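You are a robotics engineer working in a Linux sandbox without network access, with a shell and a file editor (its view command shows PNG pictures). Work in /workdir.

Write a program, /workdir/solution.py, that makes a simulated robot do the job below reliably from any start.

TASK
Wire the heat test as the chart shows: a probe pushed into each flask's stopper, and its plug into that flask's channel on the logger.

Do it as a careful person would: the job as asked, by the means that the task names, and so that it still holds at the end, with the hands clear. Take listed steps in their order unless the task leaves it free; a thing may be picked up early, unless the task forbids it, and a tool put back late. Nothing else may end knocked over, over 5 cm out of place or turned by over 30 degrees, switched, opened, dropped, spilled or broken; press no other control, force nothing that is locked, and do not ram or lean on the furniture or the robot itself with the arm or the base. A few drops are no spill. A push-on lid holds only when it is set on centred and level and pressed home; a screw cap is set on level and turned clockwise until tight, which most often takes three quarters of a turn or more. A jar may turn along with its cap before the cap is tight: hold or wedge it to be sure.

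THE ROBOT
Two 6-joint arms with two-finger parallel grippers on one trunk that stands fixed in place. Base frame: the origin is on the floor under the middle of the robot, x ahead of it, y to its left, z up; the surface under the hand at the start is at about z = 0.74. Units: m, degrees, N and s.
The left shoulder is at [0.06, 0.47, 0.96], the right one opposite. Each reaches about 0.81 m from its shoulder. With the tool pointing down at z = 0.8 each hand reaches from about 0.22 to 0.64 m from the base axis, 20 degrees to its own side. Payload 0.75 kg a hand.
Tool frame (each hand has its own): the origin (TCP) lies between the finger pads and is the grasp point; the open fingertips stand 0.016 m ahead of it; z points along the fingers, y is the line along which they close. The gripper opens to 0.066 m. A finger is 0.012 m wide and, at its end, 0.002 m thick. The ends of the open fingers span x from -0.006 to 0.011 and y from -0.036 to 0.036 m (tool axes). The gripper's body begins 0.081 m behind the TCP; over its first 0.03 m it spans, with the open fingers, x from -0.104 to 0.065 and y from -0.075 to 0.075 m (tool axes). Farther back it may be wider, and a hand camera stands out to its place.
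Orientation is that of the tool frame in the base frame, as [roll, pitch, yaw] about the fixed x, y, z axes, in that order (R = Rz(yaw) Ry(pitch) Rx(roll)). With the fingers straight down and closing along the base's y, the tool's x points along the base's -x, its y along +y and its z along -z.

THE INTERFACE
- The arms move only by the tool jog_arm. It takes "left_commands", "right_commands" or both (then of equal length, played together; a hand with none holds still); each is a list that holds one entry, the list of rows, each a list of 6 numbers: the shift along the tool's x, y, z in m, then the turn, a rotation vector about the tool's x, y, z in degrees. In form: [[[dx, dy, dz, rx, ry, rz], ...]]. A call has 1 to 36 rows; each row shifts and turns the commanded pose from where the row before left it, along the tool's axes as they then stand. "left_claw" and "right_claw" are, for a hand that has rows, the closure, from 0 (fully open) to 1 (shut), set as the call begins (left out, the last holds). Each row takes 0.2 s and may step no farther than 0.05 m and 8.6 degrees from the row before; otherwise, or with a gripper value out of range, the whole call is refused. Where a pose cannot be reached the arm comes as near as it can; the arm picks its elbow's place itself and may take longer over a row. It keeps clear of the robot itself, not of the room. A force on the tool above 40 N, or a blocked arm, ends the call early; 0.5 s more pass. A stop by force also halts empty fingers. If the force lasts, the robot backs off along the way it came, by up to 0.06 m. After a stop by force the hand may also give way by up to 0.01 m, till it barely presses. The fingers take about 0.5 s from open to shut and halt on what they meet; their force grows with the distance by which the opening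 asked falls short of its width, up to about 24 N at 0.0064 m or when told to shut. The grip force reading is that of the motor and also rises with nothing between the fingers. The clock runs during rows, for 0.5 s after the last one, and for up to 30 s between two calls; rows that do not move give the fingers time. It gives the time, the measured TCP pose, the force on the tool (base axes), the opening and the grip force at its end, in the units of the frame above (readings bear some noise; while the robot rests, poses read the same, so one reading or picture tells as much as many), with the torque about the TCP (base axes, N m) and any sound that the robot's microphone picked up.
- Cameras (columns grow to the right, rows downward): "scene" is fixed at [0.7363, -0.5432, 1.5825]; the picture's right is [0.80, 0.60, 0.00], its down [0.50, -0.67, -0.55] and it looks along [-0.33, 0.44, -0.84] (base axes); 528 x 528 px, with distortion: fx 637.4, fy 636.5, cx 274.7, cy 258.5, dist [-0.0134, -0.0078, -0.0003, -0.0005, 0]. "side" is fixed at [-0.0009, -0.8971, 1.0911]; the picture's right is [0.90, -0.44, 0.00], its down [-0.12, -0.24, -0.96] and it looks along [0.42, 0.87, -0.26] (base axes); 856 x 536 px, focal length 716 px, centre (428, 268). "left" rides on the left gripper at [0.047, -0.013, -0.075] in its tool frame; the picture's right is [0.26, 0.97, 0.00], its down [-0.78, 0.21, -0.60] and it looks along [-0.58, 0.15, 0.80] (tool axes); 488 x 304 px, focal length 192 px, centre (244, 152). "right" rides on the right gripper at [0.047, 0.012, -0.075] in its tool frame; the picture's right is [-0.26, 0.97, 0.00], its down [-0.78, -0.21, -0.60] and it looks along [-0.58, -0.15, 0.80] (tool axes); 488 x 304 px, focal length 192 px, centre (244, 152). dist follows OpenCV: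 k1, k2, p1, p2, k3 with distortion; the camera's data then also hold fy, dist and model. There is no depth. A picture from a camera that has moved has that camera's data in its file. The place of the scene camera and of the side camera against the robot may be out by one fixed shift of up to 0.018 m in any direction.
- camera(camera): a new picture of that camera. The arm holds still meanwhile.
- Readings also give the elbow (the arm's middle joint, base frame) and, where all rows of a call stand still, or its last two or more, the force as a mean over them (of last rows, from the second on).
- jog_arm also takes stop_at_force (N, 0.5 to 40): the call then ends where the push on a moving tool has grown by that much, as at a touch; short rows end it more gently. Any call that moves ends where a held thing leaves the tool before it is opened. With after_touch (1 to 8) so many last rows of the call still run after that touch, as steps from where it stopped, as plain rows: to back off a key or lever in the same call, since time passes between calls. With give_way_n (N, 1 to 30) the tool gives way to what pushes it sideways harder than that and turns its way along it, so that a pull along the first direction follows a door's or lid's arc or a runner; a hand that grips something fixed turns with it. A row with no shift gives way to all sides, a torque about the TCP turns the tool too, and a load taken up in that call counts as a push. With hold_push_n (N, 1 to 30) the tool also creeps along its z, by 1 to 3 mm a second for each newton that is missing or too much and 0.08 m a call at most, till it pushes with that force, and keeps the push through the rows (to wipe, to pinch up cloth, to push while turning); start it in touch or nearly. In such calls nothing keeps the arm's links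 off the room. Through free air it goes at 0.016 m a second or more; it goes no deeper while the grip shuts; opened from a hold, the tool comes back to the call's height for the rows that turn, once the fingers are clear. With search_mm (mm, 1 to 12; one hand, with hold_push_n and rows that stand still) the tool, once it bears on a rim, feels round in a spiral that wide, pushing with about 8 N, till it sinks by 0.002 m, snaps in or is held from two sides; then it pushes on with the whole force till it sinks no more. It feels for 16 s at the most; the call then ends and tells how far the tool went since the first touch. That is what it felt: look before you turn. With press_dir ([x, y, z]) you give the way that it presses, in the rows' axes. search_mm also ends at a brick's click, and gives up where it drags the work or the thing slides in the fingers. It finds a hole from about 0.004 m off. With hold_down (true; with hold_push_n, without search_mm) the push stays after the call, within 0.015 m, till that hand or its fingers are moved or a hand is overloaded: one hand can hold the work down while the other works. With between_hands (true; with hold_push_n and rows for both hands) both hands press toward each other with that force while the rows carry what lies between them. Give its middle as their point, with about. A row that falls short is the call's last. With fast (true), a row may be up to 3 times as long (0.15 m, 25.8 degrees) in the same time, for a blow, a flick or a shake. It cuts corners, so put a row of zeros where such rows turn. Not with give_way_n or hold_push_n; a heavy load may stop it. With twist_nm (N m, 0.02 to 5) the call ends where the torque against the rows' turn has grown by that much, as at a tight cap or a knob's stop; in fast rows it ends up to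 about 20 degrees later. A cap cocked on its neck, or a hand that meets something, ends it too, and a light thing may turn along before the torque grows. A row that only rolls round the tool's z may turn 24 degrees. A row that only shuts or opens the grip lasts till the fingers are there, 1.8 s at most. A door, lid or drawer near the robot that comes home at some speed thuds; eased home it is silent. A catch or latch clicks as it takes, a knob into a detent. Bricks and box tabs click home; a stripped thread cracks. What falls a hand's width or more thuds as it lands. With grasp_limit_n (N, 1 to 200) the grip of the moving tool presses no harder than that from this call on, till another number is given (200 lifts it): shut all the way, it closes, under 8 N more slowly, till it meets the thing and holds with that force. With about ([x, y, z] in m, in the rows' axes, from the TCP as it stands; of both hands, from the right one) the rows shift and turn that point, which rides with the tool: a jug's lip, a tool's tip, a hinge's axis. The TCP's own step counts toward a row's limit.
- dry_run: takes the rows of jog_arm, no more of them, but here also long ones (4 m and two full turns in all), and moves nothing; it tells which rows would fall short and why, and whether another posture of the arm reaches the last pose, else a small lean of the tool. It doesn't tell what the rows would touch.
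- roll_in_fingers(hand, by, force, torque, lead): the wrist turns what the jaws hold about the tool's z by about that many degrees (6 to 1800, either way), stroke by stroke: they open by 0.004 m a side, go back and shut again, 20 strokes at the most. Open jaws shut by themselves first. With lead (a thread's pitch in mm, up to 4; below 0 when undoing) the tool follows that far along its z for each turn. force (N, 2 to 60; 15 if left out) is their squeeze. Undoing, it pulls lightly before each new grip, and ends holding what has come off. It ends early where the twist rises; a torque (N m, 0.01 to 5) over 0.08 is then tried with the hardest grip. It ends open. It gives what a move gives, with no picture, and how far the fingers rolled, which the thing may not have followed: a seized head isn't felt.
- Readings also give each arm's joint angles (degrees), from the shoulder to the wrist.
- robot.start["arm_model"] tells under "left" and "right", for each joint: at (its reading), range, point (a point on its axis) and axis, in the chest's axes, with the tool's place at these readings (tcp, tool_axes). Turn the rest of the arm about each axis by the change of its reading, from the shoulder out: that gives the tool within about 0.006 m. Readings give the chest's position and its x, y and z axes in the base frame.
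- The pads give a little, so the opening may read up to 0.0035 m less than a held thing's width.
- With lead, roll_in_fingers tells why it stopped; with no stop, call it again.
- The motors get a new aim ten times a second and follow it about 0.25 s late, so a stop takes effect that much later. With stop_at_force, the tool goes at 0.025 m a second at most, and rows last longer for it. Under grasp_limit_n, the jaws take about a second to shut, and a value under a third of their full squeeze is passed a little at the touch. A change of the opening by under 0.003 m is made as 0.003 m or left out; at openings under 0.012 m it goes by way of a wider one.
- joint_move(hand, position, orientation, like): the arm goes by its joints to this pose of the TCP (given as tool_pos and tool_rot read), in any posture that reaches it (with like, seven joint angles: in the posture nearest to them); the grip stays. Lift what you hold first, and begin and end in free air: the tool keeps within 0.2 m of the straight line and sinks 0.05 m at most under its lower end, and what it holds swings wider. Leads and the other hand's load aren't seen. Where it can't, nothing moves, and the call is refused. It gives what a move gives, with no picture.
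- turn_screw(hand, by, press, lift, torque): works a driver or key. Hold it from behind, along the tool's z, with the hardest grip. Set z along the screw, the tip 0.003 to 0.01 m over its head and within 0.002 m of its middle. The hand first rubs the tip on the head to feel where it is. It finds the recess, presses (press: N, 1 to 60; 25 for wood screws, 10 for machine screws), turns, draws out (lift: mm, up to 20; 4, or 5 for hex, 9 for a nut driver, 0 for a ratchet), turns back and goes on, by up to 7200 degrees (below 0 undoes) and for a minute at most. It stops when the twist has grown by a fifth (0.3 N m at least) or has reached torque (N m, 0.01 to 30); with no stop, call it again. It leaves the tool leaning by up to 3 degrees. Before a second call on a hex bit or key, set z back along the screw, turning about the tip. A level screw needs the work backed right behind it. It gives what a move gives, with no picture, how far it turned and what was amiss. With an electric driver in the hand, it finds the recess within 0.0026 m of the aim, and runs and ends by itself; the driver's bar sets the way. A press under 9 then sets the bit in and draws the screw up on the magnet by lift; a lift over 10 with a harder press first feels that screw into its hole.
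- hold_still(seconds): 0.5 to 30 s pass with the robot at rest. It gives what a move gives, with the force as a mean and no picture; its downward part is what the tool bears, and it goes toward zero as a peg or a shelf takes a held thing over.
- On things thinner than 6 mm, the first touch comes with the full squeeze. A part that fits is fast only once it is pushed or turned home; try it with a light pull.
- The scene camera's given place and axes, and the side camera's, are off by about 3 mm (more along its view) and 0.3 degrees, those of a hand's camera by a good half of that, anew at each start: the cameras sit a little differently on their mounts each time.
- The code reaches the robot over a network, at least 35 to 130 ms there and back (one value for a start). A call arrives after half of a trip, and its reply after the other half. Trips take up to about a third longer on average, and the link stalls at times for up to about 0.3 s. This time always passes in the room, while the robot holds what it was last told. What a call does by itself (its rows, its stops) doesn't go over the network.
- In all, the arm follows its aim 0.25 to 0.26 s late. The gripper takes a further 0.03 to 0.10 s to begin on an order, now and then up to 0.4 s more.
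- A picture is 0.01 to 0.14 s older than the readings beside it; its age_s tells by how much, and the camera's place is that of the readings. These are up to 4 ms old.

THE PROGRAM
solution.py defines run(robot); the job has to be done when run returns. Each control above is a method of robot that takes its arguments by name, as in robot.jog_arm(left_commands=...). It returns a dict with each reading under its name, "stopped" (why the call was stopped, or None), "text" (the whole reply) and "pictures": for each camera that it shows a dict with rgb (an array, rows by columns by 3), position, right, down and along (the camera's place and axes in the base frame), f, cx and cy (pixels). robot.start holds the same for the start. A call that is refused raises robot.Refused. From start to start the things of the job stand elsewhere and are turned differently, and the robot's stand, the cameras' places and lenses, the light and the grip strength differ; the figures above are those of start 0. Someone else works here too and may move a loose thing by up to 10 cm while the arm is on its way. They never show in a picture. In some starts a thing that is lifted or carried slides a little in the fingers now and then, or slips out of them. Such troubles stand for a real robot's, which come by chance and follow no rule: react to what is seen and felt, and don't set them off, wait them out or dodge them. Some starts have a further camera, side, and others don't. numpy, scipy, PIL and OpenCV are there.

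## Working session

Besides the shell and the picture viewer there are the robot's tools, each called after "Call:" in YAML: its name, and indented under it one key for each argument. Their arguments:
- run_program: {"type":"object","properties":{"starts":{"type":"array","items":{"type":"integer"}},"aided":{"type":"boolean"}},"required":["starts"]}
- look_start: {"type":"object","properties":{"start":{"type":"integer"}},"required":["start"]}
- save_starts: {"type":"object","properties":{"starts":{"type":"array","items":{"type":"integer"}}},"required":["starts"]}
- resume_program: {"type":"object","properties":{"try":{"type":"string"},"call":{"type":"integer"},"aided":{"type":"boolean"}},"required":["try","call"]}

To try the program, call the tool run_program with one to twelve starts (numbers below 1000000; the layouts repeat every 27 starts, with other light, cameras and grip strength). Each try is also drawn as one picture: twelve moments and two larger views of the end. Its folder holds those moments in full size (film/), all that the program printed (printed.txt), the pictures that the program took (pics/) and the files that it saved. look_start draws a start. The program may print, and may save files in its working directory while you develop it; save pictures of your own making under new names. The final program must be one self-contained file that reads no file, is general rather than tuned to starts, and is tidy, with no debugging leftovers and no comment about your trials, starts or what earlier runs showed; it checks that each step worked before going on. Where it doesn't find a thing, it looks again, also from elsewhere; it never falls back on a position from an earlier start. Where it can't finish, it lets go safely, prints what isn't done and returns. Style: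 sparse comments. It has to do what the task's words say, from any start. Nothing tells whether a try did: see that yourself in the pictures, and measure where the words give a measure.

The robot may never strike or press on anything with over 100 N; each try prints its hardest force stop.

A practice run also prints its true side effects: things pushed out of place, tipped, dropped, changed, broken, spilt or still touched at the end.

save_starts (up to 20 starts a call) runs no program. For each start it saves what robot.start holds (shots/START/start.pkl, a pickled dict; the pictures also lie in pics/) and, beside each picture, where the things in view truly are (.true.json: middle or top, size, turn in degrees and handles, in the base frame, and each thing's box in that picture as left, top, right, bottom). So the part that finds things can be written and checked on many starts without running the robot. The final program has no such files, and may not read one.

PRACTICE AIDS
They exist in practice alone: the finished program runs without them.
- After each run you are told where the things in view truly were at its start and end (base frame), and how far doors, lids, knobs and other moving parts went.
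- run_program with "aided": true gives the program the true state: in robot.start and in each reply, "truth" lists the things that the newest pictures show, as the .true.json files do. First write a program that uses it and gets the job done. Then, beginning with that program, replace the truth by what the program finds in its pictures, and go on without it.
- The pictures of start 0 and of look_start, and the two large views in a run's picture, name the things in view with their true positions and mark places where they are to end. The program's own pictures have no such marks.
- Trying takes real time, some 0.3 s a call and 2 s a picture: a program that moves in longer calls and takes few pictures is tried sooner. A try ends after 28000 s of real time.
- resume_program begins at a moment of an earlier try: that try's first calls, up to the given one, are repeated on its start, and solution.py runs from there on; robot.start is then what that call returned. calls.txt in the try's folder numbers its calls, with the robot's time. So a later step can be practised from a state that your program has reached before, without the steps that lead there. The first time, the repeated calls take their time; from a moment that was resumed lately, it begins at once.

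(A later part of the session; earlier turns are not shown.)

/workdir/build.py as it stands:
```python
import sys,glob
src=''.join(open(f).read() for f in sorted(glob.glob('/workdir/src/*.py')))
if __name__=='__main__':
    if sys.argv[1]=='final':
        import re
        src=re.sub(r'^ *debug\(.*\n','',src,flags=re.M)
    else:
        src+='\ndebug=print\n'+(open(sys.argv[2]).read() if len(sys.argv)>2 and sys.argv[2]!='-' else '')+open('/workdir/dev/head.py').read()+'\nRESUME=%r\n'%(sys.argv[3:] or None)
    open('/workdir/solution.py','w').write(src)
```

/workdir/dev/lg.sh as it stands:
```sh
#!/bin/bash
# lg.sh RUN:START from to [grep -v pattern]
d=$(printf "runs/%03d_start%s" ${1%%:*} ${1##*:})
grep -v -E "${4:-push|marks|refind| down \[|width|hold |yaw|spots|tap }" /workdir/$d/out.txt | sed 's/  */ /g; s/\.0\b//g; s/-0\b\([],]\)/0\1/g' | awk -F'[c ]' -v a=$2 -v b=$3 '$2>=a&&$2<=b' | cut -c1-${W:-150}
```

View /workdir/runs/054_start246/film.png

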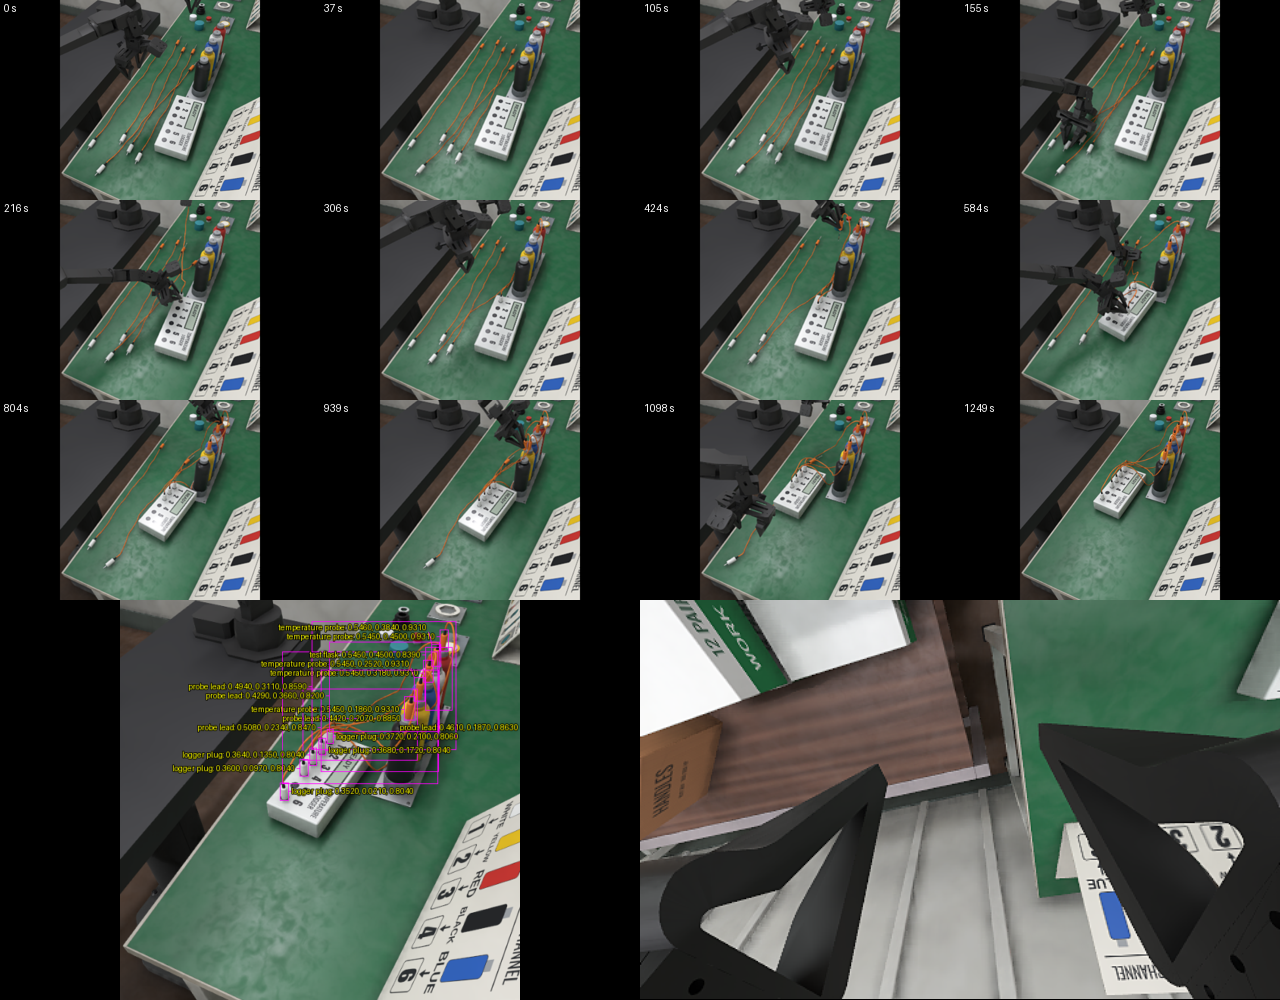

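```bash
cd /workdir && for d in runs/033_start57 runs/034_start84 runs/035_start111; do echo == $d; grep -n "Trying\|== grasp\|logger\|Not done\|All leads" $d/out.txt | cut -c1-170; done; sed -n 214,262p runs/054_start246/out.txt | cut -c1-200
```

```text
== runs/033_start57
9:[c60 p28] logger 0.83 [0. 0.] 0
12:[c62 p29] == grasp plug 3 [ 0.4447 -0.2021] [ 0.01 -1.  ] [0. 0. 0.]
19:[c84 p32] == grasp plug 3 [ 0.3172 -0.2001] [-0.08 -1.  ] [43.  0.  0.]
31:[c101 p37] == grasp probe 4 [0.4417 0.4029] [0. 1.] [43.  0. -6.]
54:[c132 p42] logger 0.68 [-2.  0.] 0
73:[c183 p47] logger 0.8 [0. 0.] 0
76:[c187 p49] == grasp plug 1 [ 0.4007 -0.1826] [ 0.02 -1.  ] [43.  0.  0.]
88:[c204 p54] == grasp probe 1 [0.3748 0.413 ] [-0.13  0.99] [43.  0.  0.]
108:[c231 p59] logger 0.62 [-2.  0.] 0
128:[c286 p64] logger 0.77 [0. 0.] 0
131:[c288 p65] == grasp plug 0 [ 0.3643 -0.2287] [-0.14 -0.99] [43.  0.  0.]
143:[c305 p70] == grasp probe 2 [0.4852 0.3572] [0.23 0.97] [43. 21.  0.]
163:[c333 p75] logger 0.6 [-2.  0.] 0
180:[c384 p79] logger 0.75 [0. 0.] 0
183:[c386 p80] == grasp plug 4 [ 0.3565 -0.1573] [ 0.02 -1.  ] [43.  0.  0.]
195:[c402 p85] == grasp probe 3 [0.3382 0.4631] [-0.03  1.  ] [43.  0.  0.]
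213:[c427 p90] logger 0.56 [-2.  0.] 0
232:[c476 p94] logger 0.69 [-2.  0.] 0
235:[c478 p95] == grasp plug 2 [ 0.2615 -0.2187] [ 0. -1.] [43.  0. -6.]
246:[c493 p99] == grasp probe 0 [0.2711 0.4184] [0.02 1.  ] [43.  0.  0.]
266:[c521 p104] logger 0.49 [-2.  0.] 0
287:[c578 p107] == grasp probe 3 [0.3139 0.4259] [0.19 0.98] [43.  0.  0.]
323:[c643 p116] == grasp probe 1 [0.3793 0.5057] [0.08 1.  ] [40.  0.  0.]
360:[c711 p127] == grasp probe 0 [0.4065 0.3626] [-0.79  0.61] [0. 0. 0.]
367:[c735 p132] == grasp probe 0 [0.3149 0.3693] [-0.48  0.88] [43.  0.  0.]
403:[c845 p159] Trying again with the probe for socket 1: a probe was not found.
405:[c894 p180] Trying again with the probe for socket 1: a probe was not found.
407:[c943 p201] Trying again with the probe for socket 1: a probe was not found.
409:[c988 p220] Trying again with the probe for socket 1: a probe was not found.
411:[c1033 p240] Trying again with the probe for socket 1: a probe was not found.
413:[c1083 p259] Trying again with the probe for socket 1: a probe was not found.
415:[c1130 p278] Trying again with the probe for socket 1: a probe was not found.
417:[c1177 p297] Trying again with the probe for socket 1: a probe was not found.
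420:[c1184 p300] == grasp probe 2 [0.4163 0.4906] [0.22 0.97] [43.  0.  0.]
455:[c1247 p308] Not done: the probe for socket 1.
== runs/034_start84
9:[c60 p28] logger 0.88 [0. 0.] 0
12:[c62 p29] == grasp plug 2 [ 0.4461 -0.2016] [ 0. -1.] [0. 0. 0.]
19:[c85 p32] == grasp plug 2 [ 0.3194 -0.2012] [-0.14 -0.99] [43.  0.  0.]
32:[c103 p37] == grasp probe 4 [0.4419 0.4023] [0.01 1.  ] [43.  0. -6.]
55:[c133 p42] logger 0.67 [0. 0.] 0
76:[c231 p46] logger 0.69 [0. 0.] 0
129:[c344 p57] logger 0.87 [0. 0.] 0
132:[c348 p59] == grasp plug 1 [ 0.402 -0.182] [ 0.05 -1.  ] [43.  0.  0.]
145:[c364 p64] == grasp probe 2 [0.3872 0.4144] [-0.02  1.  ] [43.  0.  0.]
165:[c392 p69] logger 0.66 [0. 0.] 0
212:[c481 p79] logger 0.83 [0. 0.] 0
215:[c483 p80] == grasp plug 0 [ 0.3641 -0.2283] [-0.14 -0.99] [43.  0.  0.]
228:[c499 p85] == grasp probe 3 [0.4995 0.3532] [0.07 1.  ] [20. 35.  0.]
233:[c510 p87] Trying again with the plug for socket 3: the left arm was stopped (stopped in row 3 (left hand): the held thing left the tool; the commanded pose is now th
237:[c524 p89] logger 0.83 [0. 0.] 0
240:[c526 p90] == grasp plug 0 [ 0.3597 -0.2613] [-0.02 -1.  ] [43.  0.  0.]
251:[c540 p94] == grasp probe 3 [0.5004 0.3356] [0.07 1.  ] [ 0. 35.  0.]
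273:[c570 p99] logger 0.6 [0. 0.] 0
291:[c621 p102] == grasp probe 3 [0.3696 0.4798] [-0.51  0.86] [43.  0.  0.]
344:[c768 p116] logger 0.79 [0. 0.] 0
347:[c770 p117] == grasp plug 4 [ 0.3577 -0.1553] [ 0.04 -1.  ] [43.  0.  0.]
360:[c789 p122] == grasp probe 1 [0.3377 0.4663] [-0.03  1.  ] [43.  0.  0.]
378:[c815 p127] logger 0.54 [-2.  0.] 0
426:[c909 p137] logger 0.74 [0. 0.] 0
429:[c911 p138] == grasp plug 3 [ 0.2616 -0.2197] [-0.02 -1.  ] [43.  0. -6.]
441:[c925 p142] == grasp probe 0 [0.2698 0.4228] [0.01 1.  ] [43.  0.  0.]
461:[c952 p147] logger 0.51 [0. 0.] 0
504:[c1039 p155] All leads are wired as the chart shows.
== runs/035_start111
9:[c60 p28] logger 0.87 [0. 0.] 0
12:[c62 p29] == grasp plug 2 [ 0.4451 -0.2019] [ 0. -1.] [0. 0. 0.]
19:[c87 p32] == grasp plug 2 [ 0.3179 -0.2004] [-0.11 -0.99] [43.  0.  0.]
32:[c105 p37] == grasp probe 4 [0.4404 0.3979] [0.01 1.  ] [43.  0. -6.]
55:[c137 p42] logger 0.65 [0. 0.] 0
103:[c232 p53] logger 0.85 [0. 0.] 0
106:[c236 p55] == grasp plug 1 [ 0.4011 -0.1827] [ 0.04 -1.  ] [43.  0.  0.]
119:[c255 p60] == grasp probe 2 [0.3867 0.4132] [-0.03  1.  ] [43.  0.  0.]
139:[c282 p65] logger 0.64 [0. 0.] 0
191:[c387 p78] logger 0.81 [0. 0.] 0
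194:[c389 p79] == grasp plug 0 [ 0.364  -0.2334] [-0.13 -0.99] [43.  0.  0.]
208:[c412 p86] == grasp probe 3 [0.496  0.2853] [0.3  0.95] [20. 28.  0.]
222:[c433 p88] Trying again with the plug for socket 3: a lead has caught on something.
226:[c453 p91] logger 0.79 [-90.  48.] -28
229:[c455 p92] == grasp plug 3 [ 0.354  -0.1534] [ 0.21 -0.98] [0. 0. 0.]
236:[c477 p95] == grasp plug 3 [ 0.3184 -0.2797] [-0.02 -1.  ] [43.  0.  0.]
250:[c502 p102] == grasp probe 1 [0.336  0.3027] [0.04 1.  ] [43.  0.  0.]
272:[c532 p107] logger 0.61 [0. 0.] 0
327:[c675 p117] logger 0.79 [0. 0.] 0
330:[c677 p118] == grasp plug 0 [ 0.3667 -0.2588] [-0.43 -0.9 ] [20.  0.  0.]
337:[c700 p121] == grasp plug 0 [ 0.2967 -0.2764] [-0.3  -0.95] [43.  0.  0.]
348:[c713 p125] == grasp probe 3 [0.3981 0.3213] [-0.03  1.  ] [43.  0.  0.]
370:[c747 p130] logger 0.66 [0. 2.] 0
420:[c860 p140] logger 0.73 [0. 0.] 0
423:[c862 p141] == grasp plug 4 [ 0.261  -0.2204] [-0.02 -1.  ] [43.  0. -6.]
435:[c876 p145] == grasp probe 0 [0.2705 0.4229] [0.01 1.  ] [43.  0.  0.]
453:[c901 p150] logger 0.57 [-2.  0.] 0
497:[c988 p158] All leads are wired as the chart shows.
[c400 p88] == grasp plug 0 [ 0.3644 -0.2403] [-0.14 -0.99] [43.  0.  0.]
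[c403 p89] refind (array([0.3, 0.4, 0. ]), np.float64(-0.2), np.float64(2.2))
[c405 p90] refind (array([-0.5,  0.2,  0. ]), np.float64(-0.2), np.float64(2.7))
[c407 p90] down [-0.3 -0.3  1. ] [-4.  -4.1  2.3]
[c408 p90] width 0.0133
[c412 p91] scan probe 1 looks; {0: [-0.0, -0.0], 1: [0.0, -1.0], 4: [1.0, -20.0]} 3
[c412 p91] partner {2: 3, 1: 2, 0: 4}
[c414 p92] pin 0.5 2.3 2.98
[c414 p92] marks [[-30.25, 1.75], [1.25, 1.75], [12.25, 0.0]] 9.9
[c414 p92] hold [-0.9  0.5 -0.5] [-1.3 -1.2] 1.7 1.4 True
[c414 p92] yaw 15 slack [22.] gap [0.01]
[c416 p93] scan probe 1 looks; {0: [-0.0, 0.0], 1: [-1.0, 0.0], 4: [-0.0, -0.0]} 3
[c421 p95] scan probe 2 looks; {0: [-0.0, -0.0], 1: [0.0, -0.0], 4: [-1.0, -64.0]} 3
[c421 p95] plans 35 48
[c421 p95] == grasp probe 4 [0.4938 0.2774] [0.48 0.88] [43. 15. -6.]
[c424 p96] refind (array([-1.2,  1. ,  0. ]), np.float64(2.4), np.float64(1.4))
[c426 p97] refind (array([0.4, 0.1, 0. ]), np.float64(0.6), np.float64(1.8))
[c431 p97] down [ 1.4 -0.2 -0.2] [ 3.6 -4.2 -2.3]
[c432 p97] width 0.0139
[c433 p97] hold out [0.38 0.48 1.  ] 0.03
[c434 p97]   carry plug [ 0.32 -0.25  0.82] 0.56 [-2.8 -3.4  1.9]
[c435 p97]   carry plug [ 0.36 -0.2   0.83] 0.5 [-3.9 -4.7  0.7]
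[c436 p97]   carry probe [0.49 0.32 0.82] 0.54 [ 3.7 -4.2 -3.2]
[c437 p97]   carry plug [ 0.39 -0.16  0.85] 0.48 [-3.8 -5.3  1.2]
[c438 p97]   carry probe [0.48 0.35 0.86] 0.51 [ 4.8 -3.8 -1.7]
[c439 p97]   carry plug [ 0.42 -0.11  0.88] 0.46 [-3.6 -5.3  0.7]
[c440 p97]   carry probe [0.46 0.38 0.9 ] 0.49 [ 5.4 -5.7 -3.5]
[c441 p97]   carry probe [0.44 0.4  0.94] 0.52 [  5.5 -10.   -4. ]
[c442 p97]   carry plug [ 0.45 -0.07  0.91] 0.47 [-3.9 -5.3  1.2]
[c443 p97]   carry probe [0.41 0.43 0.97] 0.5 [  8.  -12.5  -5. ]
[c444 p97]   carry plug [ 0.47 -0.02  0.95] 0.46 [-3.6 -7.1 -0.3]
[c445 p97]   carry probe [0.38 0.46 0.99] 0.49 [ 7.4 -9.7 -3.5]
[c452 p100] pin 0.0 -0.6 2.12
[c452 p100] marks [[-30.0, 1.0], [5.0, 1.0], [14.5, -1.0]] 2.8
[c452 p100] hold [-0.2  0.1  1.4] [ 1.3 -1.6] 7.2 4.8 False
[c452 p100] tip moved 4.4 False True
[c452 p100] logger 0.18 [-44.  52.] -10
[c452 p100] logger 0.22 [-60.  58.] -10
[c452 p100] logger 0.21 [-40.  50.] -10
[c452 p100] Trying again with the plug for socket 3: the logger has moved.
[c452 p100] lay probe 4 [0.38 0.44] [0. 1.] 0.49
[c454 p100] Going on although the left arm was held back.
[c454 p100] lay probe 4 [0.38 0.36] [0. 1.] 0.41
[c460 p100] lay plug 0 [ 0.36 -0.26] [ 0. -1.] True
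[c473 p102] scan probe 2 looks; {0: [-0.0, 0.0], 1: [2.0, 0.0], 4: [50.0, -5.0]} 3
[c476 p103] logger 0.71 [-68.  56.] -12
[c478 p104] scan plug 1 looks; {0: [6.0, 1.0], 3: [-0.0, -0.0], 4: [2.0, 0.0]} 3
[c478 p104] plans 32 6
[c478 p104] == grasp plug 4 [ 0.3598 -0.154 ] [ 0.05 -1.  ] [20.  0.  0.]
```

View /workdir/runs/054_start246/film/05_306s.png

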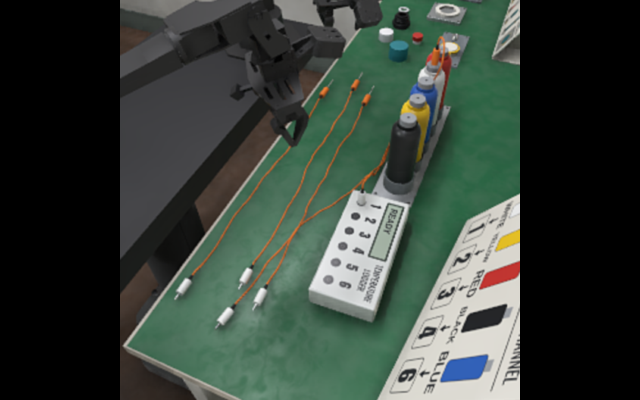

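```bash
cd /workdir && python3 build.py dev - && head -c 600 solution.py
```

```text
"""Wires the heat test: each lead's plug into a logger channel, its probe into that channel's flask."""
from collections import Counter, defaultdict, namedtuple
from itertools import combinations

import cv2
import numpy as np
from scipy import ndimage
from scipy.optimize import least_squares, linear_sum_assignment
from scipy.spatial import KDTree
from scipy.spatial.transform import Rotation
from scipy.special import expit

X, Y, Z = np.eye(3)
DEG = np.pi / 180


class Trouble(Exception):
    """A step did not work out."""


TROUBLES = Trouble, ValueError, IndexError, cv2.error  # an odd pictu
```

Call:
run_program:
  starts: [250,251,252,253,254,255,256,257,258,259,260,261]

```text
start 250: the program ran to its end; ended at 1095 s after 889 calls; force stops 0; side effects: none; picture: runs/055_start250/film.png
truly, at the start (base frame, m): probe lead middle [0.224, 0.056, 0.743]; temperature probe middle [0.225, 0.4, 0.747], turned -1.0 degrees; logger plug middle [0.218, -0.267, 0.747], turned 179.0 degrees; probe lead middle [0.263, 0.138, 0.743]; temperature probe middle [0.263, 0.47, 0.747], turned 0.0 degrees; logger plug middle [0.261, -0.173, 0.747], turned 180.0 degrees; probe lead middle [0.319, 0.112, 0.743]; temperature probe middle [0.309, 0.455, 0.747], turned 0.0 degrees; logger plug middle [0.319, -0.209, 0.747], turned -7.0 degrees; probe lead middle [0.33, -0.023, 0.743]; temperature probe middle [0.356, 0.306, 0.747], turned -7.0 degrees; logger plug middle [0.285, -0.328, 0.747], turned 170.0 degrees; probe lead middle [0.361, 0.085, 0.743]; temperature probe middle [0.37, 0.429, 0.747], turned -2.0 degrees; logger plug middle [0.346, -0.238, 0.747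], turned 178.0 degrees; test flask middle [0.495, 0.202, 0.839], turned -90.0 degrees
truly, at the end (base frame, m): probe lead middle [0.479, 0.098, 0.87]; temperature probe middle [0.495, 0.136, 0.931], turned 26.0 degrees; logger plug middle [0.472, -0.066, 0.804], turned 169.0 degrees; probe lead middle [0.478, 0.166, 0.861]; temperature probe middle [0.495, 0.202, 0.931], turned 23.0 degrees; logger plug middle [0.468, 0.01, 0.804], turned 174.0 degrees; probe lead middle [0.46, 0.205, 0.859]; temperature probe middle [0.495, 0.4, 0.931], turned 1.0 degrees; logger plug middle [0.47, -0.028, 0.804], turned -145.0 degrees; probe lead middle [0.469, 0.081, 0.872]; temperature probe middle [0.495, 0.268, 0.931], turned 157.0 degrees; logger plug middle [0.475, -0.142, 0.804], turned 21.0 degrees; probe lead middle [0.485, 0.23, 0.842]; temperature probe middle [0.495, 0.334, 0.931], turned 33.0 degrees; logger plug middle [0.467, 0.048, 0.804], turned 179.0 degrees; test flask middle [0.495, 0.4, 0.839], turned -90.0 degrees
[c234 p54] Trying again with the plug for socket 2: another lead lies on the one that was lifted.
[c400 p80] Trying again with the plug for socket 3: a plug is not where it was.
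[c889 p150] All leads are wired as the chart shows.

start 251: the program ran to its end; ended at 1011 s after 834 calls; force stops 0; side effects: none; picture: runs/055_start251/film.png
truly, at the start (base frame, m): probe lead middle [0.27, -0.042, 0.743]; temperature probe middle [0.278, 0.302, 0.747], turned -2.0 degrees; logger plug middle [0.257, -0.365, 0.747], turned 178.0 degrees; probe lead middle [0.325, -0.144, 0.743]; temperature probe middle [0.32, 0.188, 0.747], turned 1.0 degrees; logger plug middle [0.328, -0.455, 0.747], turned -179.0 degrees; probe lead middle [0.35, -0.041, 0.743]; temperature probe middle [0.338, 0.303, 0.747], turned 2.0 degrees; logger plug middle [0.359, -0.364, 0.747], turned -178.0 degrees; probe lead middle [0.399, -0.058, 0.743]; temperature probe middle [0.397, 0.274, 0.747], turned 0.0 degrees; logger plug middle [0.397, -0.369, 0.747], turned 180.0 degrees; probe lead middle [0.46, -0.019, 0.743]; temperature probe middle [0.472, 0.325, 0.747], turned -3.0 degrees; logger plug middle [0.442, -0.341, 0.747], turned 177.0 degrees; test flask middle [0.545, 0.052, 0.839], turned -90.0 degrees
truly, at the end (base frame, m): probe lead middle [0.525, -0.091, 0.877]; temperature probe middle [0.545, 0.118, 0.931], turned 22.0 degrees; logger plug middle [0.527, -0.327, 0.804], turned 139.0 degrees; probe lead middle [0.527, -0.088, 0.858]; temperature probe middle [0.546, -0.015, 0.931], turned -3.0 degrees; logger plug middle [0.53, -0.251, 0.804], turned -142.0 degrees; probe lead middle [0.523, 0.033, 0.883]; temperature probe middle [0.545, 0.25, 0.931], turned 27.0 degrees; logger plug middle [0.531, -0.213, 0.804], turned 159.0 degrees; probe lead middle [0.527, -0.021, 0.85]; temperature probe middle [0.545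, 0.052, 0.931], turned 20.0 degrees; logger plug middle [0.532, -0.175, 0.804], turned 159.0 degrees; probe lead middle [0.531, 0.061, 0.844]; temperature probe middle [0.545, 0.184, 0.931], turned 22.0 degrees; logger plug middle [0.533, -0.137, 0.804], turned 160.0 degrees; flask cup middle [0.39, 0.485, 0.76], turned -90.0 degrees
[c834 p138] All leads are wired as the chart shows.

start 252: the program ran to its end; ended at 1180 s after 1019 calls; force stops 0; side effects: none; picture: runs/055_start252/film.png
truly, at the start (base frame, m): probe lead middle [0.259, 0.008, 0.743]; temperature probe middle [0.264, 0.352, 0.747], turned -1.0 degrees; logger plug middle [0.251, -0.315, 0.747], turned 179.0 degrees; probe lead middle [0.311, 0.03, 0.743]; temperature probe middle [0.319, 0.362, 0.747], turned -2.0 degrees; logger plug middle [0.301, -0.281, 0.747], turned 178.0 degrees; probe lead middle [0.358, 0.042, 0.743]; temperature probe middle [0.357, 0.386, 0.747], turned 0.0 degrees; logger plug middle [0.357, -0.281, 0.747], turned 180.0 degrees; probe lead middle [0.396, 0.081, 0.743]; temperature probe middle [0.393, 0.413, 0.747], turned 0.0 degrees; logger plug middle [0.396, -0.23, 0.747], turned -180.0 degrees; probe lead middle [0.466, 0.013, 0.743]; temperature probe middle [0.478, 0.357, 0.747], turned -2.0 degrees; logger plug middle [0.449, -0.309, 0.747], turned 178.0 degrees; temperature logger middle [0.553, -0.098, 0.765], turned -86.0 degrees
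truly, at the end (base frame, m): probe lead middle [0.52, 0.028, 0.874]; temperature probe middle [0.545, 0.218, 0.931], turned 21.0 degrees; logger plug middle [0.526, -0.195, 0.804], turned 158.0 degrees; probe lead middle [0.519, 0.06, 0.862]; temperature probe middle [0.544, 0.086, 0.931], turned 51.0 degrees; logger plug middle [0.521, -0.119, 0.804], turned 170.0 degrees; probe lead middle [0.522, 0.153, 0.878]; temperature probe middle [0.545, 0.35, 0.931], turned 29.0 degrees; logger plug middle [0.519, -0.081, 0.804], turned 169.0 degrees; probe lead middle [0.529, 0.116, 0.86]; temperature probe middle [0.545, 0.152, 0.931], turned 19.0 degrees; logger plug middle [0.517, -0.043, 0.804], turned 174.0 degrees; probe lead middle [0.534, 0.178, 0.841]; temperature probe middle [0.546, 0.283, 0.931], turned 25.0 degrees; logger plug middle [0.514, -0.005, 0.804], turned 178.0 degrees; test flask middle [0.545, 0.35, 0.839], turned -90.0 degrees
[c796 p121] Trying again with the probe for socket 4: a probe went past its opening.
[c1019 p151] All leads are wired as the chart shows.

start 253: the program ran to its end; ended at 1071 s after 866 calls; force stops 0; side effects: none; picture: runs/055_start253/film.png
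truly, at the start (base frame, m): probe lead middle [0.211, 0.024, 0.743]; temperature probe middle [0.209, 0.368, 0.747], turned 0.0 degrees; logger plug middle [0.209, -0.299, 0.747], turned 180.0 degrees; probe lead middle [0.256, 0.003, 0.743]; temperature probe middle [0.248, 0.335, 0.747], turned 1.0 degrees; logger plug middle [0.261, -0.308, 0.747], turned -179.0 degrees; probe lead middle [0.295, 0.122, 0.743]; temperature probe middle [0.306, 0.466, 0.747], turned -2.0 degrees; logger plug middle [0.283, -0.201, 0.747], turned 178.0 degrees; probe lead middle [0.338, 0.111, 0.743]; temperature probe middle [0.346, 0.443, 0.747], turned -2.0 degrees; logger plug middle [0.326, -0.2, 0.747], turned 178.0 degrees; probe lead middle [0.417, 0.009, 0.743]; temperature probe middle [0.388, 0.352, 0.747], turned 4.0 degrees; logger plug middle [0.437, -0.314, 0.747], turned -176.0 degrees; test flask middle [0.495, 0.268, 0.839], turned -90.0 degrees
truly, at the end (base frame, m): probe lead middle [0.469, 0.078, 0.871]; temperature probe middle [0.495, 0.268, 0.931], turned 71.0 degrees; logger plug middle [0.485, -0.145, 0.804], turned 157.0 degrees; probe lead middle [0.473, 0.085, 0.861]; temperature probe middle [0.495, 0.136, 0.931], turned 22.0 degrees; logger plug middle [0.486, -0.069, 0.804], turned 167.0 degrees; probe lead middle [0.479, 0.201, 0.893]; temperature probe middle [0.495, 0.4, 0.931], turned 39.0 degrees; logger plug middle [0.487, -0.031, 0.804], turned 168.0 degrees; probe lead middle [0.478, 0.168, 0.855]; temperature probe middle [0.495, 0.202, 0.931], turned 14.0 degrees; logger plug middle [0.487, 0.007, 0.804], turned 178.0 degrees; probe lead middle [0.486, 0.228, 0.84]; temperature probe middle [0.495, 0.334, 0.931], turned 36.0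 degrees; logger plug middle [0.488, 0.045, 0.804], turned -177.0 degrees; test flask middle [0.495, 0.4, 0.839], turned -90.0 degrees
[c866 p141] All leads are wired as the chart shows.

start 254: the program ran to its end; ended at 1078 s after 868 calls; force stops 0; side effects: none; picture: runs/055_start254/film.png
truly, at the start (base frame, m): probe lead middle [0.278, 0.083, 0.743]; temperature probe middle [0.278, 0.427, 0.747], turned 0.0 degrees; logger plug middle [0.274, -0.24, 0.747], turned 180.0 degrees; probe lead middle [0.319, 0.042, 0.743]; temperature probe middle [0.317, 0.374, 0.747], turned 0.0 degrees; logger plug middle [0.317, -0.269, 0.747], turned 180.0 degrees; probe lead middle [0.358, 0.042, 0.743]; temperature probe middle [0.357, 0.386, 0.747], turned 0.0 degrees; logger plug middle [0.357, -0.281, 0.747], turned 180.0 degrees; probe lead middle [0.407, -0.065, 0.743]; temperature probe middle [0.395, 0.267, 0.747], turned 2.0 degrees; logger plug middle [0.413, -0.376, 0.747], turned -178.0 degrees; probe lead middle [0.487, -0.013, 0.742]; temperature probe middle [0.461, 0.33, 0.747], turned 4.0 degrees; logger plug middle [0.506, -0.336, 0.747], turned -177.0 degrees; test flask middle [0.545, 0.152, 0.839], turned -90.0 degrees
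truly, at the end (base frame, m): probe lead middle [0.525, 0.031, 0.874]; temperature probe middle [0.545, 0.218, 0.931], turned 20.0 degrees; logger plug middle [0.529, -0.191, 0.804], turned 153.0 degrees; probe lead middle [0.559, 0.017, 0.885]; temperature probe middle [0.545, 0.086, 0.931], turned 20.0 degrees; logger plug middle [0.527, -0.115, 0.804], turned 163.0 degrees; probe lead middle [0.524, 0.154, 0.877]; temperature probe middle [0.545, 0.35, 0.931], turned 30.0 degrees; logger plug middle [0.527, -0.077, 0.804], turned 164.0 degrees; probe lead middle [0.53, 0.117, 0.859]; temperature probe middle [0.545, 0.152, 0.931], turned 15.0 degrees; logger plug middle [0.526, -0.039, 0.804], turned 170.0 degrees; probe lead middle [0.534, 0.178, 0.839]; temperature probe middle [0.545, 0.284, 0.931], turned 4.0 degrees; logger plug middle [0.526, -0.001, 0.804], turned 174.0 degrees; test flask middle [0.545, 0.35, 0.839], turned -90.0 degrees
[c868 p139] All leads are wired as the chart shows.

start 255: the program ran to its end; ended at 1216 s after 945 calls; force stops 0; side effects: none; picture: runs/055_start255/film.png
truly, at the start (base frame, m): probe lead middle [0.219, 0.068, 0.743]; temperature probe middle [0.212, 0.412, 0.747], turned 1.0 degrees; logger plug middle [0.221, -0.255, 0.747], turned -179.0 degrees; probe lead middle [0.266, 0.032, 0.743]; temperature probe middle [0.26, 0.364, 0.747], turned 1.0 degrees; logger plug middle [0.268, -0.279, 0.747], turned -179.0 degrees; probe lead middle [0.313, 0.107, 0.743]; temperature probe middle [0.311, 0.451, 0.747], turned 0.0 degrees; logger plug middle [0.312, -0.216, 0.747], turned -180.0 degrees; probe lead middle [0.358, -0.004, 0.743]; temperature probe middle [0.347, 0.328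, 0.747], turned 1.0 degrees; logger plug middle [0.363, -0.315, 0.747], turned -179.0 degrees; probe lead middle [0.424, 0.037, 0.742]; temperature probe middle [0.434, 0.381, 0.747], turned -2.0 degrees; logger plug middle [0.408, -0.286, 0.747], turned 178.0 degrees; temperature logger middle [0.496, -0.075, 0.765], turned -80.0 degrees
truly, at the end (base frame, m): probe lead middle [0.466, 0.084, 0.853]; temperature probe middle [0.495, 0.136, 0.931], turned 22.0 degrees; logger plug middle [0.475, -0.086, 0.804], turned 168.0 degrees; probe lead middle [0.482, 0.19, 0.904]; temperature probe middle [0.495, 0.4, 0.931], turned 40.0 degrees; logger plug middle [0.473, -0.048, 0.804], turned 169.0 degrees; probe lead middle [0.479, 0.162, 0.855]; temperature probe middle [0.495, 0.202, 0.931], turned 23.0 degrees; logger plug middle [0.472, -0.01, 0.804], turned 169.0 degrees; probe lead middle [0.477, 0.216, 0.843]; temperature probe middle [0.495, 0.334, 0.931], turned 28.0 degrees; logger plug middle [0.47, 0.028, 0.804], turned 179.0 degrees; probe lead middle [0.469, 0.067, 0.871]; temperature probe middle [0.495, 0.267, 0.931], turned -19.0 degrees; logger plug middle [0.479, -0.162, 0.804], turned -155.0 degrees; test flask middle [0.495, 0.4, 0.839], turned -91.0 degrees
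[c113 p39] Trying again with the plug for socket 1: the logger has moved.
[c945 p161] All leads are wired as the chart shows.

start 256: the program ran to its end; ended at 985 s after 815 calls; force stops 0; side effects: none; picture: runs/055_start256/film.png
truly, at the start (base frame, m): probe lead middle [0.266, 0.046, 0.743]; temperature probe middle [0.253, 0.39, 0.747], turned 2.0 degrees; logger plug middle [0.273, -0.277, 0.747], turned -178.0 degrees; probe lead middle [0.309, 0.042, 0.743]; temperature probe middle [0.306, 0.374, 0.747], turned 0.0 degrees; logger plug middle [0.309, -0.269, 0.747], turned -180.0 degrees; probe lead middle [0.356, -0.013, 0.743]; temperature probe middle [0.348, 0.33, 0.747], turned 1.0 degrees; logger plug middle [0.361, -0.336, 0.747], turned -179.0 degrees; probe lead middle [0.39, 0.055, 0.743]; temperature probe middle [0.391, 0.387, 0.747], turned -1.0 degrees; logger plug middle [0.385, -0.256, 0.747], turned 179.0 degrees; probe lead middle [0.474, -0.003, 0.743]; temperature probe middle [0.462, 0.34, 0.747], turned 1.0 degrees; logger plug middle [0.478, -0.326, 0.747], turned -179.0 degrees; test flask middle [0.545, 0.152, 0.839], turned -90.0 degrees
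truly, at the end (base frame, m): probe lead middle [0.521, 0.013, 0.878]; temperature probe middle [0.545, 0.218, 0.931], turned 22.0 degrees; logger plug middle [0.523, -0.22, 0.804], turned 154.0 degrees; probe lead middle [0.523, 0.016, 0.86]; temperature probe middle [0.545, 0.086, 0.931], turned 22.0 degrees; logger plug middle [0.524, -0.144, 0.804], turned 164.0 degrees; probe lead middle [0.527, 0.138, 0.884]; temperature probe middle [0.545, 0.35, 0.931], turned 37.0 degrees; logger plug middle [0.525, -0.106, 0.804], turned 163.0 degrees; probe lead middle [0.534, 0.103, 0.861]; temperature probe middle [0.545, 0.152, 0.931], turned 19.0 degrees; logger plug middle [0.525, -0.068, 0.804], turned 165.0 degrees; probe lead middle [0.53, 0.165, 0.839]; temperature probe middle [0.545, 0.284, 0.931], turned -13.0 degrees; logger plug middle [0.526, -0.03, 0.804], turned -158.0 degrees; test flask middle [0.545, 0.35, 0.839], turned -90.0 degrees
[c815 p142] All leads are wired as the chart shows.

start 257: the program ran to its end; ended at 1090 s after 851 calls; force stops 0; side effects: none; picture: runs/055_start257/film.png
truly, at the start (base frame, m): probe lead middle [0.227, 0.03, 0.743]; temperature probe middle [0.222, 0.374, 0.747], turned 0.0 degrees; logger plug middle [0.227, -0.293, 0.747], turned -180.0 degrees; probe lead middle [0.264, -0.116, 0.743]; temperature probe middle [0.28, 0.216, 0.747], turned -3.0 degrees; logger plug middle [0.247, -0.426, 0.747], turned 177.0 degrees; probe lead middle [0.294, -0.004, 0.743]; temperature probe middle [0.284, 0.34, 0.747], turned 1.0 degrees; logger plug middle [0.301, -0.327, 0.747], turned -179.0 degrees; probe lead middle [0.406, -0.019, 0.743]; temperature probe middle [0.339, 0.306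, 0.747], turned 11.0 degrees; logger plug middle [0.464, -0.325, 0.747], turned -169.0 degrees; probe lead middle [0.417, 0.039, 0.743]; temperature probe middle [0.425, 0.382, 0.747], turned -2.0 degrees; logger plug middle [0.401, -0.284, 0.747], turned 178.0 degrees; test flask middle [0.495, 0.102, 0.839], turned -90.0 degrees
truly, at the end (base frame, m): probe lead middle [0.473, -0.026, 0.872]; temperature probe middle [0.495, 0.168, 0.931], turned 36.0 degrees; logger plug middle [0.489, -0.248, 0.804], turned 139.0 degrees; probe lead middle [0.474, -0.017, 0.861]; temperature probe middle [0.495, 0.036, 0.931], turned 23.0 degrees; logger plug middle [0.489, -0.172, 0.804], turned 169.0 degrees; probe lead middle [0.474, 0.1, 0.876]; temperature probe middle [0.495, 0.3, 0.931], turned 25.0 degrees; logger plug middle [0.488, -0.134, 0.804], turned 166.0 degrees; probe lead middle [0.478, 0.119, 0.84]; temperature probe middle [0.495, 0.234, 0.931], turned 6.0 degrees; logger plug middle [0.488, -0.058, 0.804], turned -178.0 degrees; probe lead middle [0.47, 0.062, 0.845]; temperature probe middle [0.495, 0.102, 0.931], turned 22.0 degrees; logger plug middle [0.488, -0.096, 0.804], turned 165.0 degrees; flask cup middle [0.34, 0.535, 0.76], turned -90.0 degrees
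[c851 p144] All leads are wired as the chart shows.

start 258: the program ran to its end; ended at 925 s after 775 calls; force stops 0; side effects: none; picture: runs/055_start258/film.png
truly, at the start (base frame, m): probe lead middle [0.276, 0.024, 0.743]; temperature probe middle [0.266, 0.368, 0.747], turned 1.0 degrees; logger plug middle [0.281, -0.299, 0.747], turned -179.0 degrees; probe lead middle [0.319, 0.042, 0.743]; temperature probe middle [0.317, 0.374, 0.747], turned 0.0 degrees; logger plug middle [0.317, -0.269, 0.747], turned 180.0 degrees; probe lead middle [0.359, 0.038, 0.743]; temperature probe middle [0.361, 0.382, 0.747], turned -1.0 degrees; logger plug middle [0.353, -0.285, 0.747], turned 179.0 degrees; probe lead middle [0.396, 0.069, 0.743]; temperature probe middle [0.399, 0.401, 0.747], turned -1.0 degrees; logger plug middle [0.389, -0.242, 0.747], turned 179.0 degrees; probe lead middle [0.463, 0.059, 0.743]; temperature probe middle [0.466, 0.403, 0.747], turned -1.0 degrees; logger plug middle [0.453, -0.264, 0.747], turned 179.0 degrees; test flask middle [0.545, 0.152, 0.839], turned -90.0 degrees
truly, at the end (base frame, m): probe lead middle [0.518, 0.015, 0.877]; temperature probe middle [0.545, 0.218, 0.931], turned 21.0 degrees; logger plug middle [0.512, -0.216, 0.804], turned 154.0 degrees; probe lead middle [0.521, 0.019, 0.861]; temperature probe middle [0.545, 0.086, 0.931], turned 21.0 degrees; logger plug middle [0.519, -0.141, 0.804], turned 158.0 degrees; probe lead middle [0.519, 0.139, 0.883]; temperature probe middle [0.545, 0.35, 0.931], turned 33.0 degrees; logger plug middle [0.522, -0.103, 0.804], turned 164.0 degrees; probe lead middle [0.521, 0.093, 0.855]; temperature probe middle [0.545,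 0.152, 0.931], turned 19.0 degrees; logger plug middle [0.525, -0.065, 0.804], turned 164.0 degrees; probe lead middle [0.53, 0.162, 0.839]; temperature probe middle [0.545, 0.284, 0.931], turned -5.0 degrees; logger plug middle [0.528, -0.027, 0.804], turned -176.0 degrees; test flask middle [0.545, 0.35, 0.839], turned -90.0 degrees
[c775 p138] All leads are wired as the chart shows.

start 259: the program ran to its end; ended at 1121 s after 939 calls; force stops 0; side effects: none; picture: runs/055_start259/film.png
truly, at the start (base frame, m): probe lead middle [0.261, 0.021, 0.743]; temperature probe middle [0.262, 0.365, 0.747], turned -1.0 degrees; logger plug middle [0.255, -0.302, 0.747], turned 179.0 degrees; probe lead middle [0.315, 0.069, 0.743]; temperature probe middle [0.309, 0.401, 0.747], turned 1.0 degrees; logger plug middle [0.318, -0.242, 0.747], turned -179.0 degrees; probe lead middle [0.358, 0.092, 0.743]; temperature probe middle [0.357, 0.436, 0.747], turned 0.0 degrees; logger plug middle [0.357, -0.231, 0.747], turned 180.0 degrees; probe lead middle [0.401, 0.075, 0.743]; temperature probe middle [0.395, 0.407, 0.747], turned 1.0 degrees; logger plug middle [0.402, -0.236, 0.747], turned -179.0 degrees; probe lead middle [0.46, -0.015, 0.743]; temperature probe middle [0.467, 0.329, 0.747], turned -2.0 degrees; logger plug middle [0.446, -0.338, 0.747], turned 178.0 degrees; test flask middle [0.545, 0.202, 0.839], turned -90.0 degrees
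truly, at the end (base frame, m): probe lead middle [0.519, 0.098, 0.897]; temperature probe middle [0.449, 0.197, 0.762], turned 111.0 degrees; logger plug middle [0.496, -0.139, 0.805], turned 149.0 degrees; probe lead middle [0.54, 0.072, 0.873]; temperature probe middle [0.545, 0.136, 0.931], turned 18.0 degrees; logger plug middle [0.496, -0.064, 0.804], turned 166.0 degrees; probe lead middle [0.519, 0.204, 0.89]; temperature probe middle [0.545, 0.4, 0.931], turned 39.0 degrees; logger plug middle [0.496, -0.026, 0.804], turned 163.0 degrees; probe lead middle [0.514, 0.159, 0.842]; temperature probe middle [0.545, 0.202, 0.931], turned 7.0 degrees; logger plug middle [0.496, 0.012, 0.804], turned 168.0 degrees; probe lead middle [0.534, 0.201, 0.848]; temperature probe middle [0.545, 0.334, 0.931], turned -7.0 degrees; logger plug middle [0.496, 0.05, 0.804], turned 173.0 degrees; test flask middle [0.545, 0.4, 0.839], turned -90.0 degrees
[c903 p140] Trying again with the probe for socket 6: a probe went past its opening.
[c917 p142] Trying again with the probe for socket 6: a probe lies where it cannot be gripped.
[c919 p143] Trying again with the probe for socket 6: a probe lies where it cannot be gripped.
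[c921 p144] Trying again with the probe for socket 6: a probe lies where it cannot be gripped.
[c923 p145] Trying again with the probe for socket 6: a probe lies where it cannot be gripped.
[c925 p146] Trying again with the probe for socket 6: a probe lies where it cannot be gripped.
[c927 p147] Trying again with the probe for socket 6: a probe lies where it cannot be gripped.
[c929 p148] Trying again with the probe for s

start 260: the program ran to its end; ended at 1077 s after 902 calls; force stops 0; side effects: none; picture: runs/055_start260/film.png
truly, at the start (base frame, m): probe lead middle [0.277, -0.073, 0.743]; temperature probe middle [0.264, 0.271, 0.747], turned 2.0 degrees; logger plug middle [0.285, -0.396, 0.747], turned -178.0 degrees; probe lead middle [0.319, -0.008, 0.743]; temperature probe middle [0.317, 0.324, 0.747], turned 0.0 degrees; logger plug middle [0.317, -0.319, 0.747], turned 180.0 degrees; probe lead middle [0.364, -0.075, 0.743]; temperature probe middle [0.353, 0.269, 0.747], turned 1.0 degrees; logger plug middle [0.371, -0.398, 0.747], turned -179.0 degrees; probe lead middle [0.399, -0.008, 0.743]; temperature probe middle [0.397, 0.324, 0.747], turned 0.0 degrees; logger plug middle [0.397, -0.319, 0.747], turned 180.0 degrees; probe lead middle [0.446, -0.081, 0.743]; temperature probe middle [0.476, 0.262, 0.747], turned -6.0 degrees; logger plug middle [0.411, -0.402, 0.747], turned 174.0 degrees; test flask middle [0.545, 0.102, 0.839], turned -90.0 degrees
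truly, at the end (base frame, m): probe lead middle [0.512, -0.022, 0.873]; temperature probe middle [0.545, 0.168, 0.931], turned 18.0 degrees; logger plug middle [0.508, -0.245, 0.804], turned 155.0 degrees; probe lead middle [0.522, -0.005, 0.865]; temperature probe middle [0.545, 0.036, 0.931], turned 20.0 degrees; logger plug middle [0.507, -0.169, 0.804], turned 163.0 degrees; probe lead middle [0.519, 0.102, 0.877]; temperature probe middle [0.545, 0.3, 0.931], turned 27.0 degrees; logger plug middle [0.506, -0.131, 0.804], turned 164.0 degrees; probe lead middle [0.537, 0.06, 0.856]; temperature probe middle [0.545, 0.102, 0.931], turned 21.0 degrees; logger plug middle [0.506, -0.093, 0.804], turned 166.0 degrees; probe lead middle [0.531, 0.125, 0.842]; temperature probe middle [0.545, 0.234, 0.931], turned 7.0 degrees; logger plug middle [0.505, -0.055, 0.804], turned 164.0 degrees; flask cup middle [0.39, 0.535, 0.76], turned -90.0 degrees
[c902 p139] All leads are wired as the chart shows.

start 261: the program ran to its end; ended at 1722 s after 1396 calls; force stops 0; side effects: none; picture: runs/055_start261/film.png
truly, at the start (base frame, m): probe lead middle [0.209, 0.091, 0.743]; temperature probe middle [0.211, 0.435, 0.747], turned -1.0 degrees; logger plug middle [0.202, -0.232, 0.747], turned 179.0 degrees; probe lead middle [0.295, -0.045, 0.743]; temperature probe middle [0.266, 0.285, 0.747], turned 5.0 degrees; logger plug middle [0.318, -0.355, 0.747], turned -175.0 degrees; probe lead middle [0.431, -0.037, 0.742]; temperature probe middle [0.427, 0.307, 0.747], turned 1.0 degrees; logger plug middle [0.433, -0.36, 0.747], turned -179.0 degrees; probe lead middle [0.345, 0.052, 0.743]; temperature probe middle [0.342,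 0.384, 0.747], turned 0.0 degrees; logger plug middle [0.343, -0.259, 0.747], turned -180.0 degrees; probe lead middle [0.387, 0.032, 0.743]; temperature probe middle [0.38, 0.376, 0.747], turned 1.0 degrees; logger plug middle [0.387, -0.291, 0.747], turned -179.0 degrees; test flask middle [0.495, 0.152, 0.839], turned -90.0 degrees
truly, at the end (base frame, m): probe lead middle [0.446, 0.029, 0.854]; temperature probe middle [0.495, 0.086, 0.931], turned 20.0 degrees; logger plug middle [0.445, -0.138, 0.804], turned 174.0 degrees; probe lead middle [0.475, 0.137, 0.908]; temperature probe middle [0.495, 0.35, 0.931], turned 23.0 degrees; logger plug middle [0.44, -0.1, 0.804], turned 172.0 degrees; probe lead middle [0.45, 0.036, 0.872]; temperature probe middle [0.496, 0.218, 0.935], turned 154.0 degrees; logger plug middle [0.429, -0.025, 0.804], turned 67.0 degrees; probe lead middle [0.474, 0.103, 0.844]; temperature probe middle [0.495, 0.151, 0.931], turned 23.0 degrees; logger plug middle [0.435, -0.062, 0.804], turned 173.0 degrees; probe lead middle [0.457, 0.052, 0.886]; temperature probe middle [0.496, 0.283, 0.931], turned -22.0 degrees; logger plug middle [0.456, -0.213, 0.804], turned -110.0 degrees; test flask middle [0.495, 0.35, 0.839], turned -90.0 degrees
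[c142 p44] Trying again with the plug for socket 1: the logger has moved.
[c1235 p185] Trying again with the probe for socket 6: a probe went past its opening.
[c1396 p197] Not done: the probe for socket 6.
```

```bash
cd /workdir; grep -n "socket 6\|== grasp" runs/055_start259/out.txt | tail -18 | cut -c1-160; W=190 dev/lg.sh 55:259 830 920
```

```text
204:[c371 p77] == grasp probe 3 [0.3547 0.3852] [0.01 1.  ] [43.  0.  0.]
280:[c498 p95] == grasp plug 1 [ 0.3119 -0.2457] [-0.02 -1.  ] [43.  0.  0.]
293:[c516 p100] == grasp probe 1 [0.3054 0.3486] [-0.01  1.  ] [43.  0.  0.]
372:[c645 p120] == grasp plug 3 [ 0.2491 -0.3065] [-0.04 -1.  ] [43.  8. -6.]
384:[c659 p124] == grasp probe 0 [0.2579 0.3321] [0.02 1.  ] [43.  0.  6.]
474:[c903 p140] Trying again with the probe for socket 6: a probe went past its opening.
478:[c917 p142] Trying again with the probe for socket 6: a probe lies where it cannot be gripped.
481:[c919 p143] Trying again with the probe for socket 6: a probe lies where it cannot be gripped.
484:[c921 p144] Trying again with the probe for socket 6: a probe lies where it cannot be gripped.
487:[c923 p145] Trying again with the probe for socket 6: a probe lies where it cannot be gripped.
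490:[c925 p146] Trying again with the probe for socket 6: a probe lies where it cannot be gripped.
493:[c927 p147] Trying again with the probe for socket 6: a probe lies where it cannot be gripped.
496:[c929 p148] Trying again with the probe for socket 6: a probe lies where it cannot be gripped.
499:[c931 p149] Trying again with the probe for socket 6: a probe lies where it cannot be gripped.
502:[c933 p150] Trying again with the probe for socket 6: a probe lies where it cannot be gripped.
505:[c935 p151] Trying again with the probe for socket 6: a probe lies where it cannot be gripped.
508:[c937 p152] Trying again with the probe for socket 6: a probe lies where it cannot be gripped.
509:[c939 p152] Not done: the probe for socket 6.
[c834 p140] aim [-1.9 0.7 0. ] at [-1.7 -0.5 0.2]
[c844 p140] aim [-2.1 1.7 0. ] at [-0.8 2.6 -0.2]
[c857 p140] aim [-3.2 1. 0. ] at [-2. 0.3 -0.5]
[c868 p140] aim [-0.2 0.5 0. ] at [ 1.1 1.1 -0.9]
[c878 p140] aim [-3.6 1.8 0. ] at [-2.6 1.8 -1.2]
[c889 p140] aim [-3.1 -1. 0. ] at [ -5.4 -0.6 -11.7]
[c903 p140] Trying again with the probe for socket 6: a probe went past its opening.
[c903 p140] lay probe 0 [0.32 0.32] [0. 1.] 0.52
[c917 p142] scan probe 2 looks; {0: [151, -131]} 1
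[c917 p142] plans None None
[c917 p142] Trying again with the probe for socket 6: a probe lies where it cannot be gripped.
[c919 p143] scan probe 1 looks; {0: [0, 0]} 1
[c919 p143] plans None None
[c919 p143] Trying again with the probe for socket 6: a probe lies where it cannot be gripped.
```

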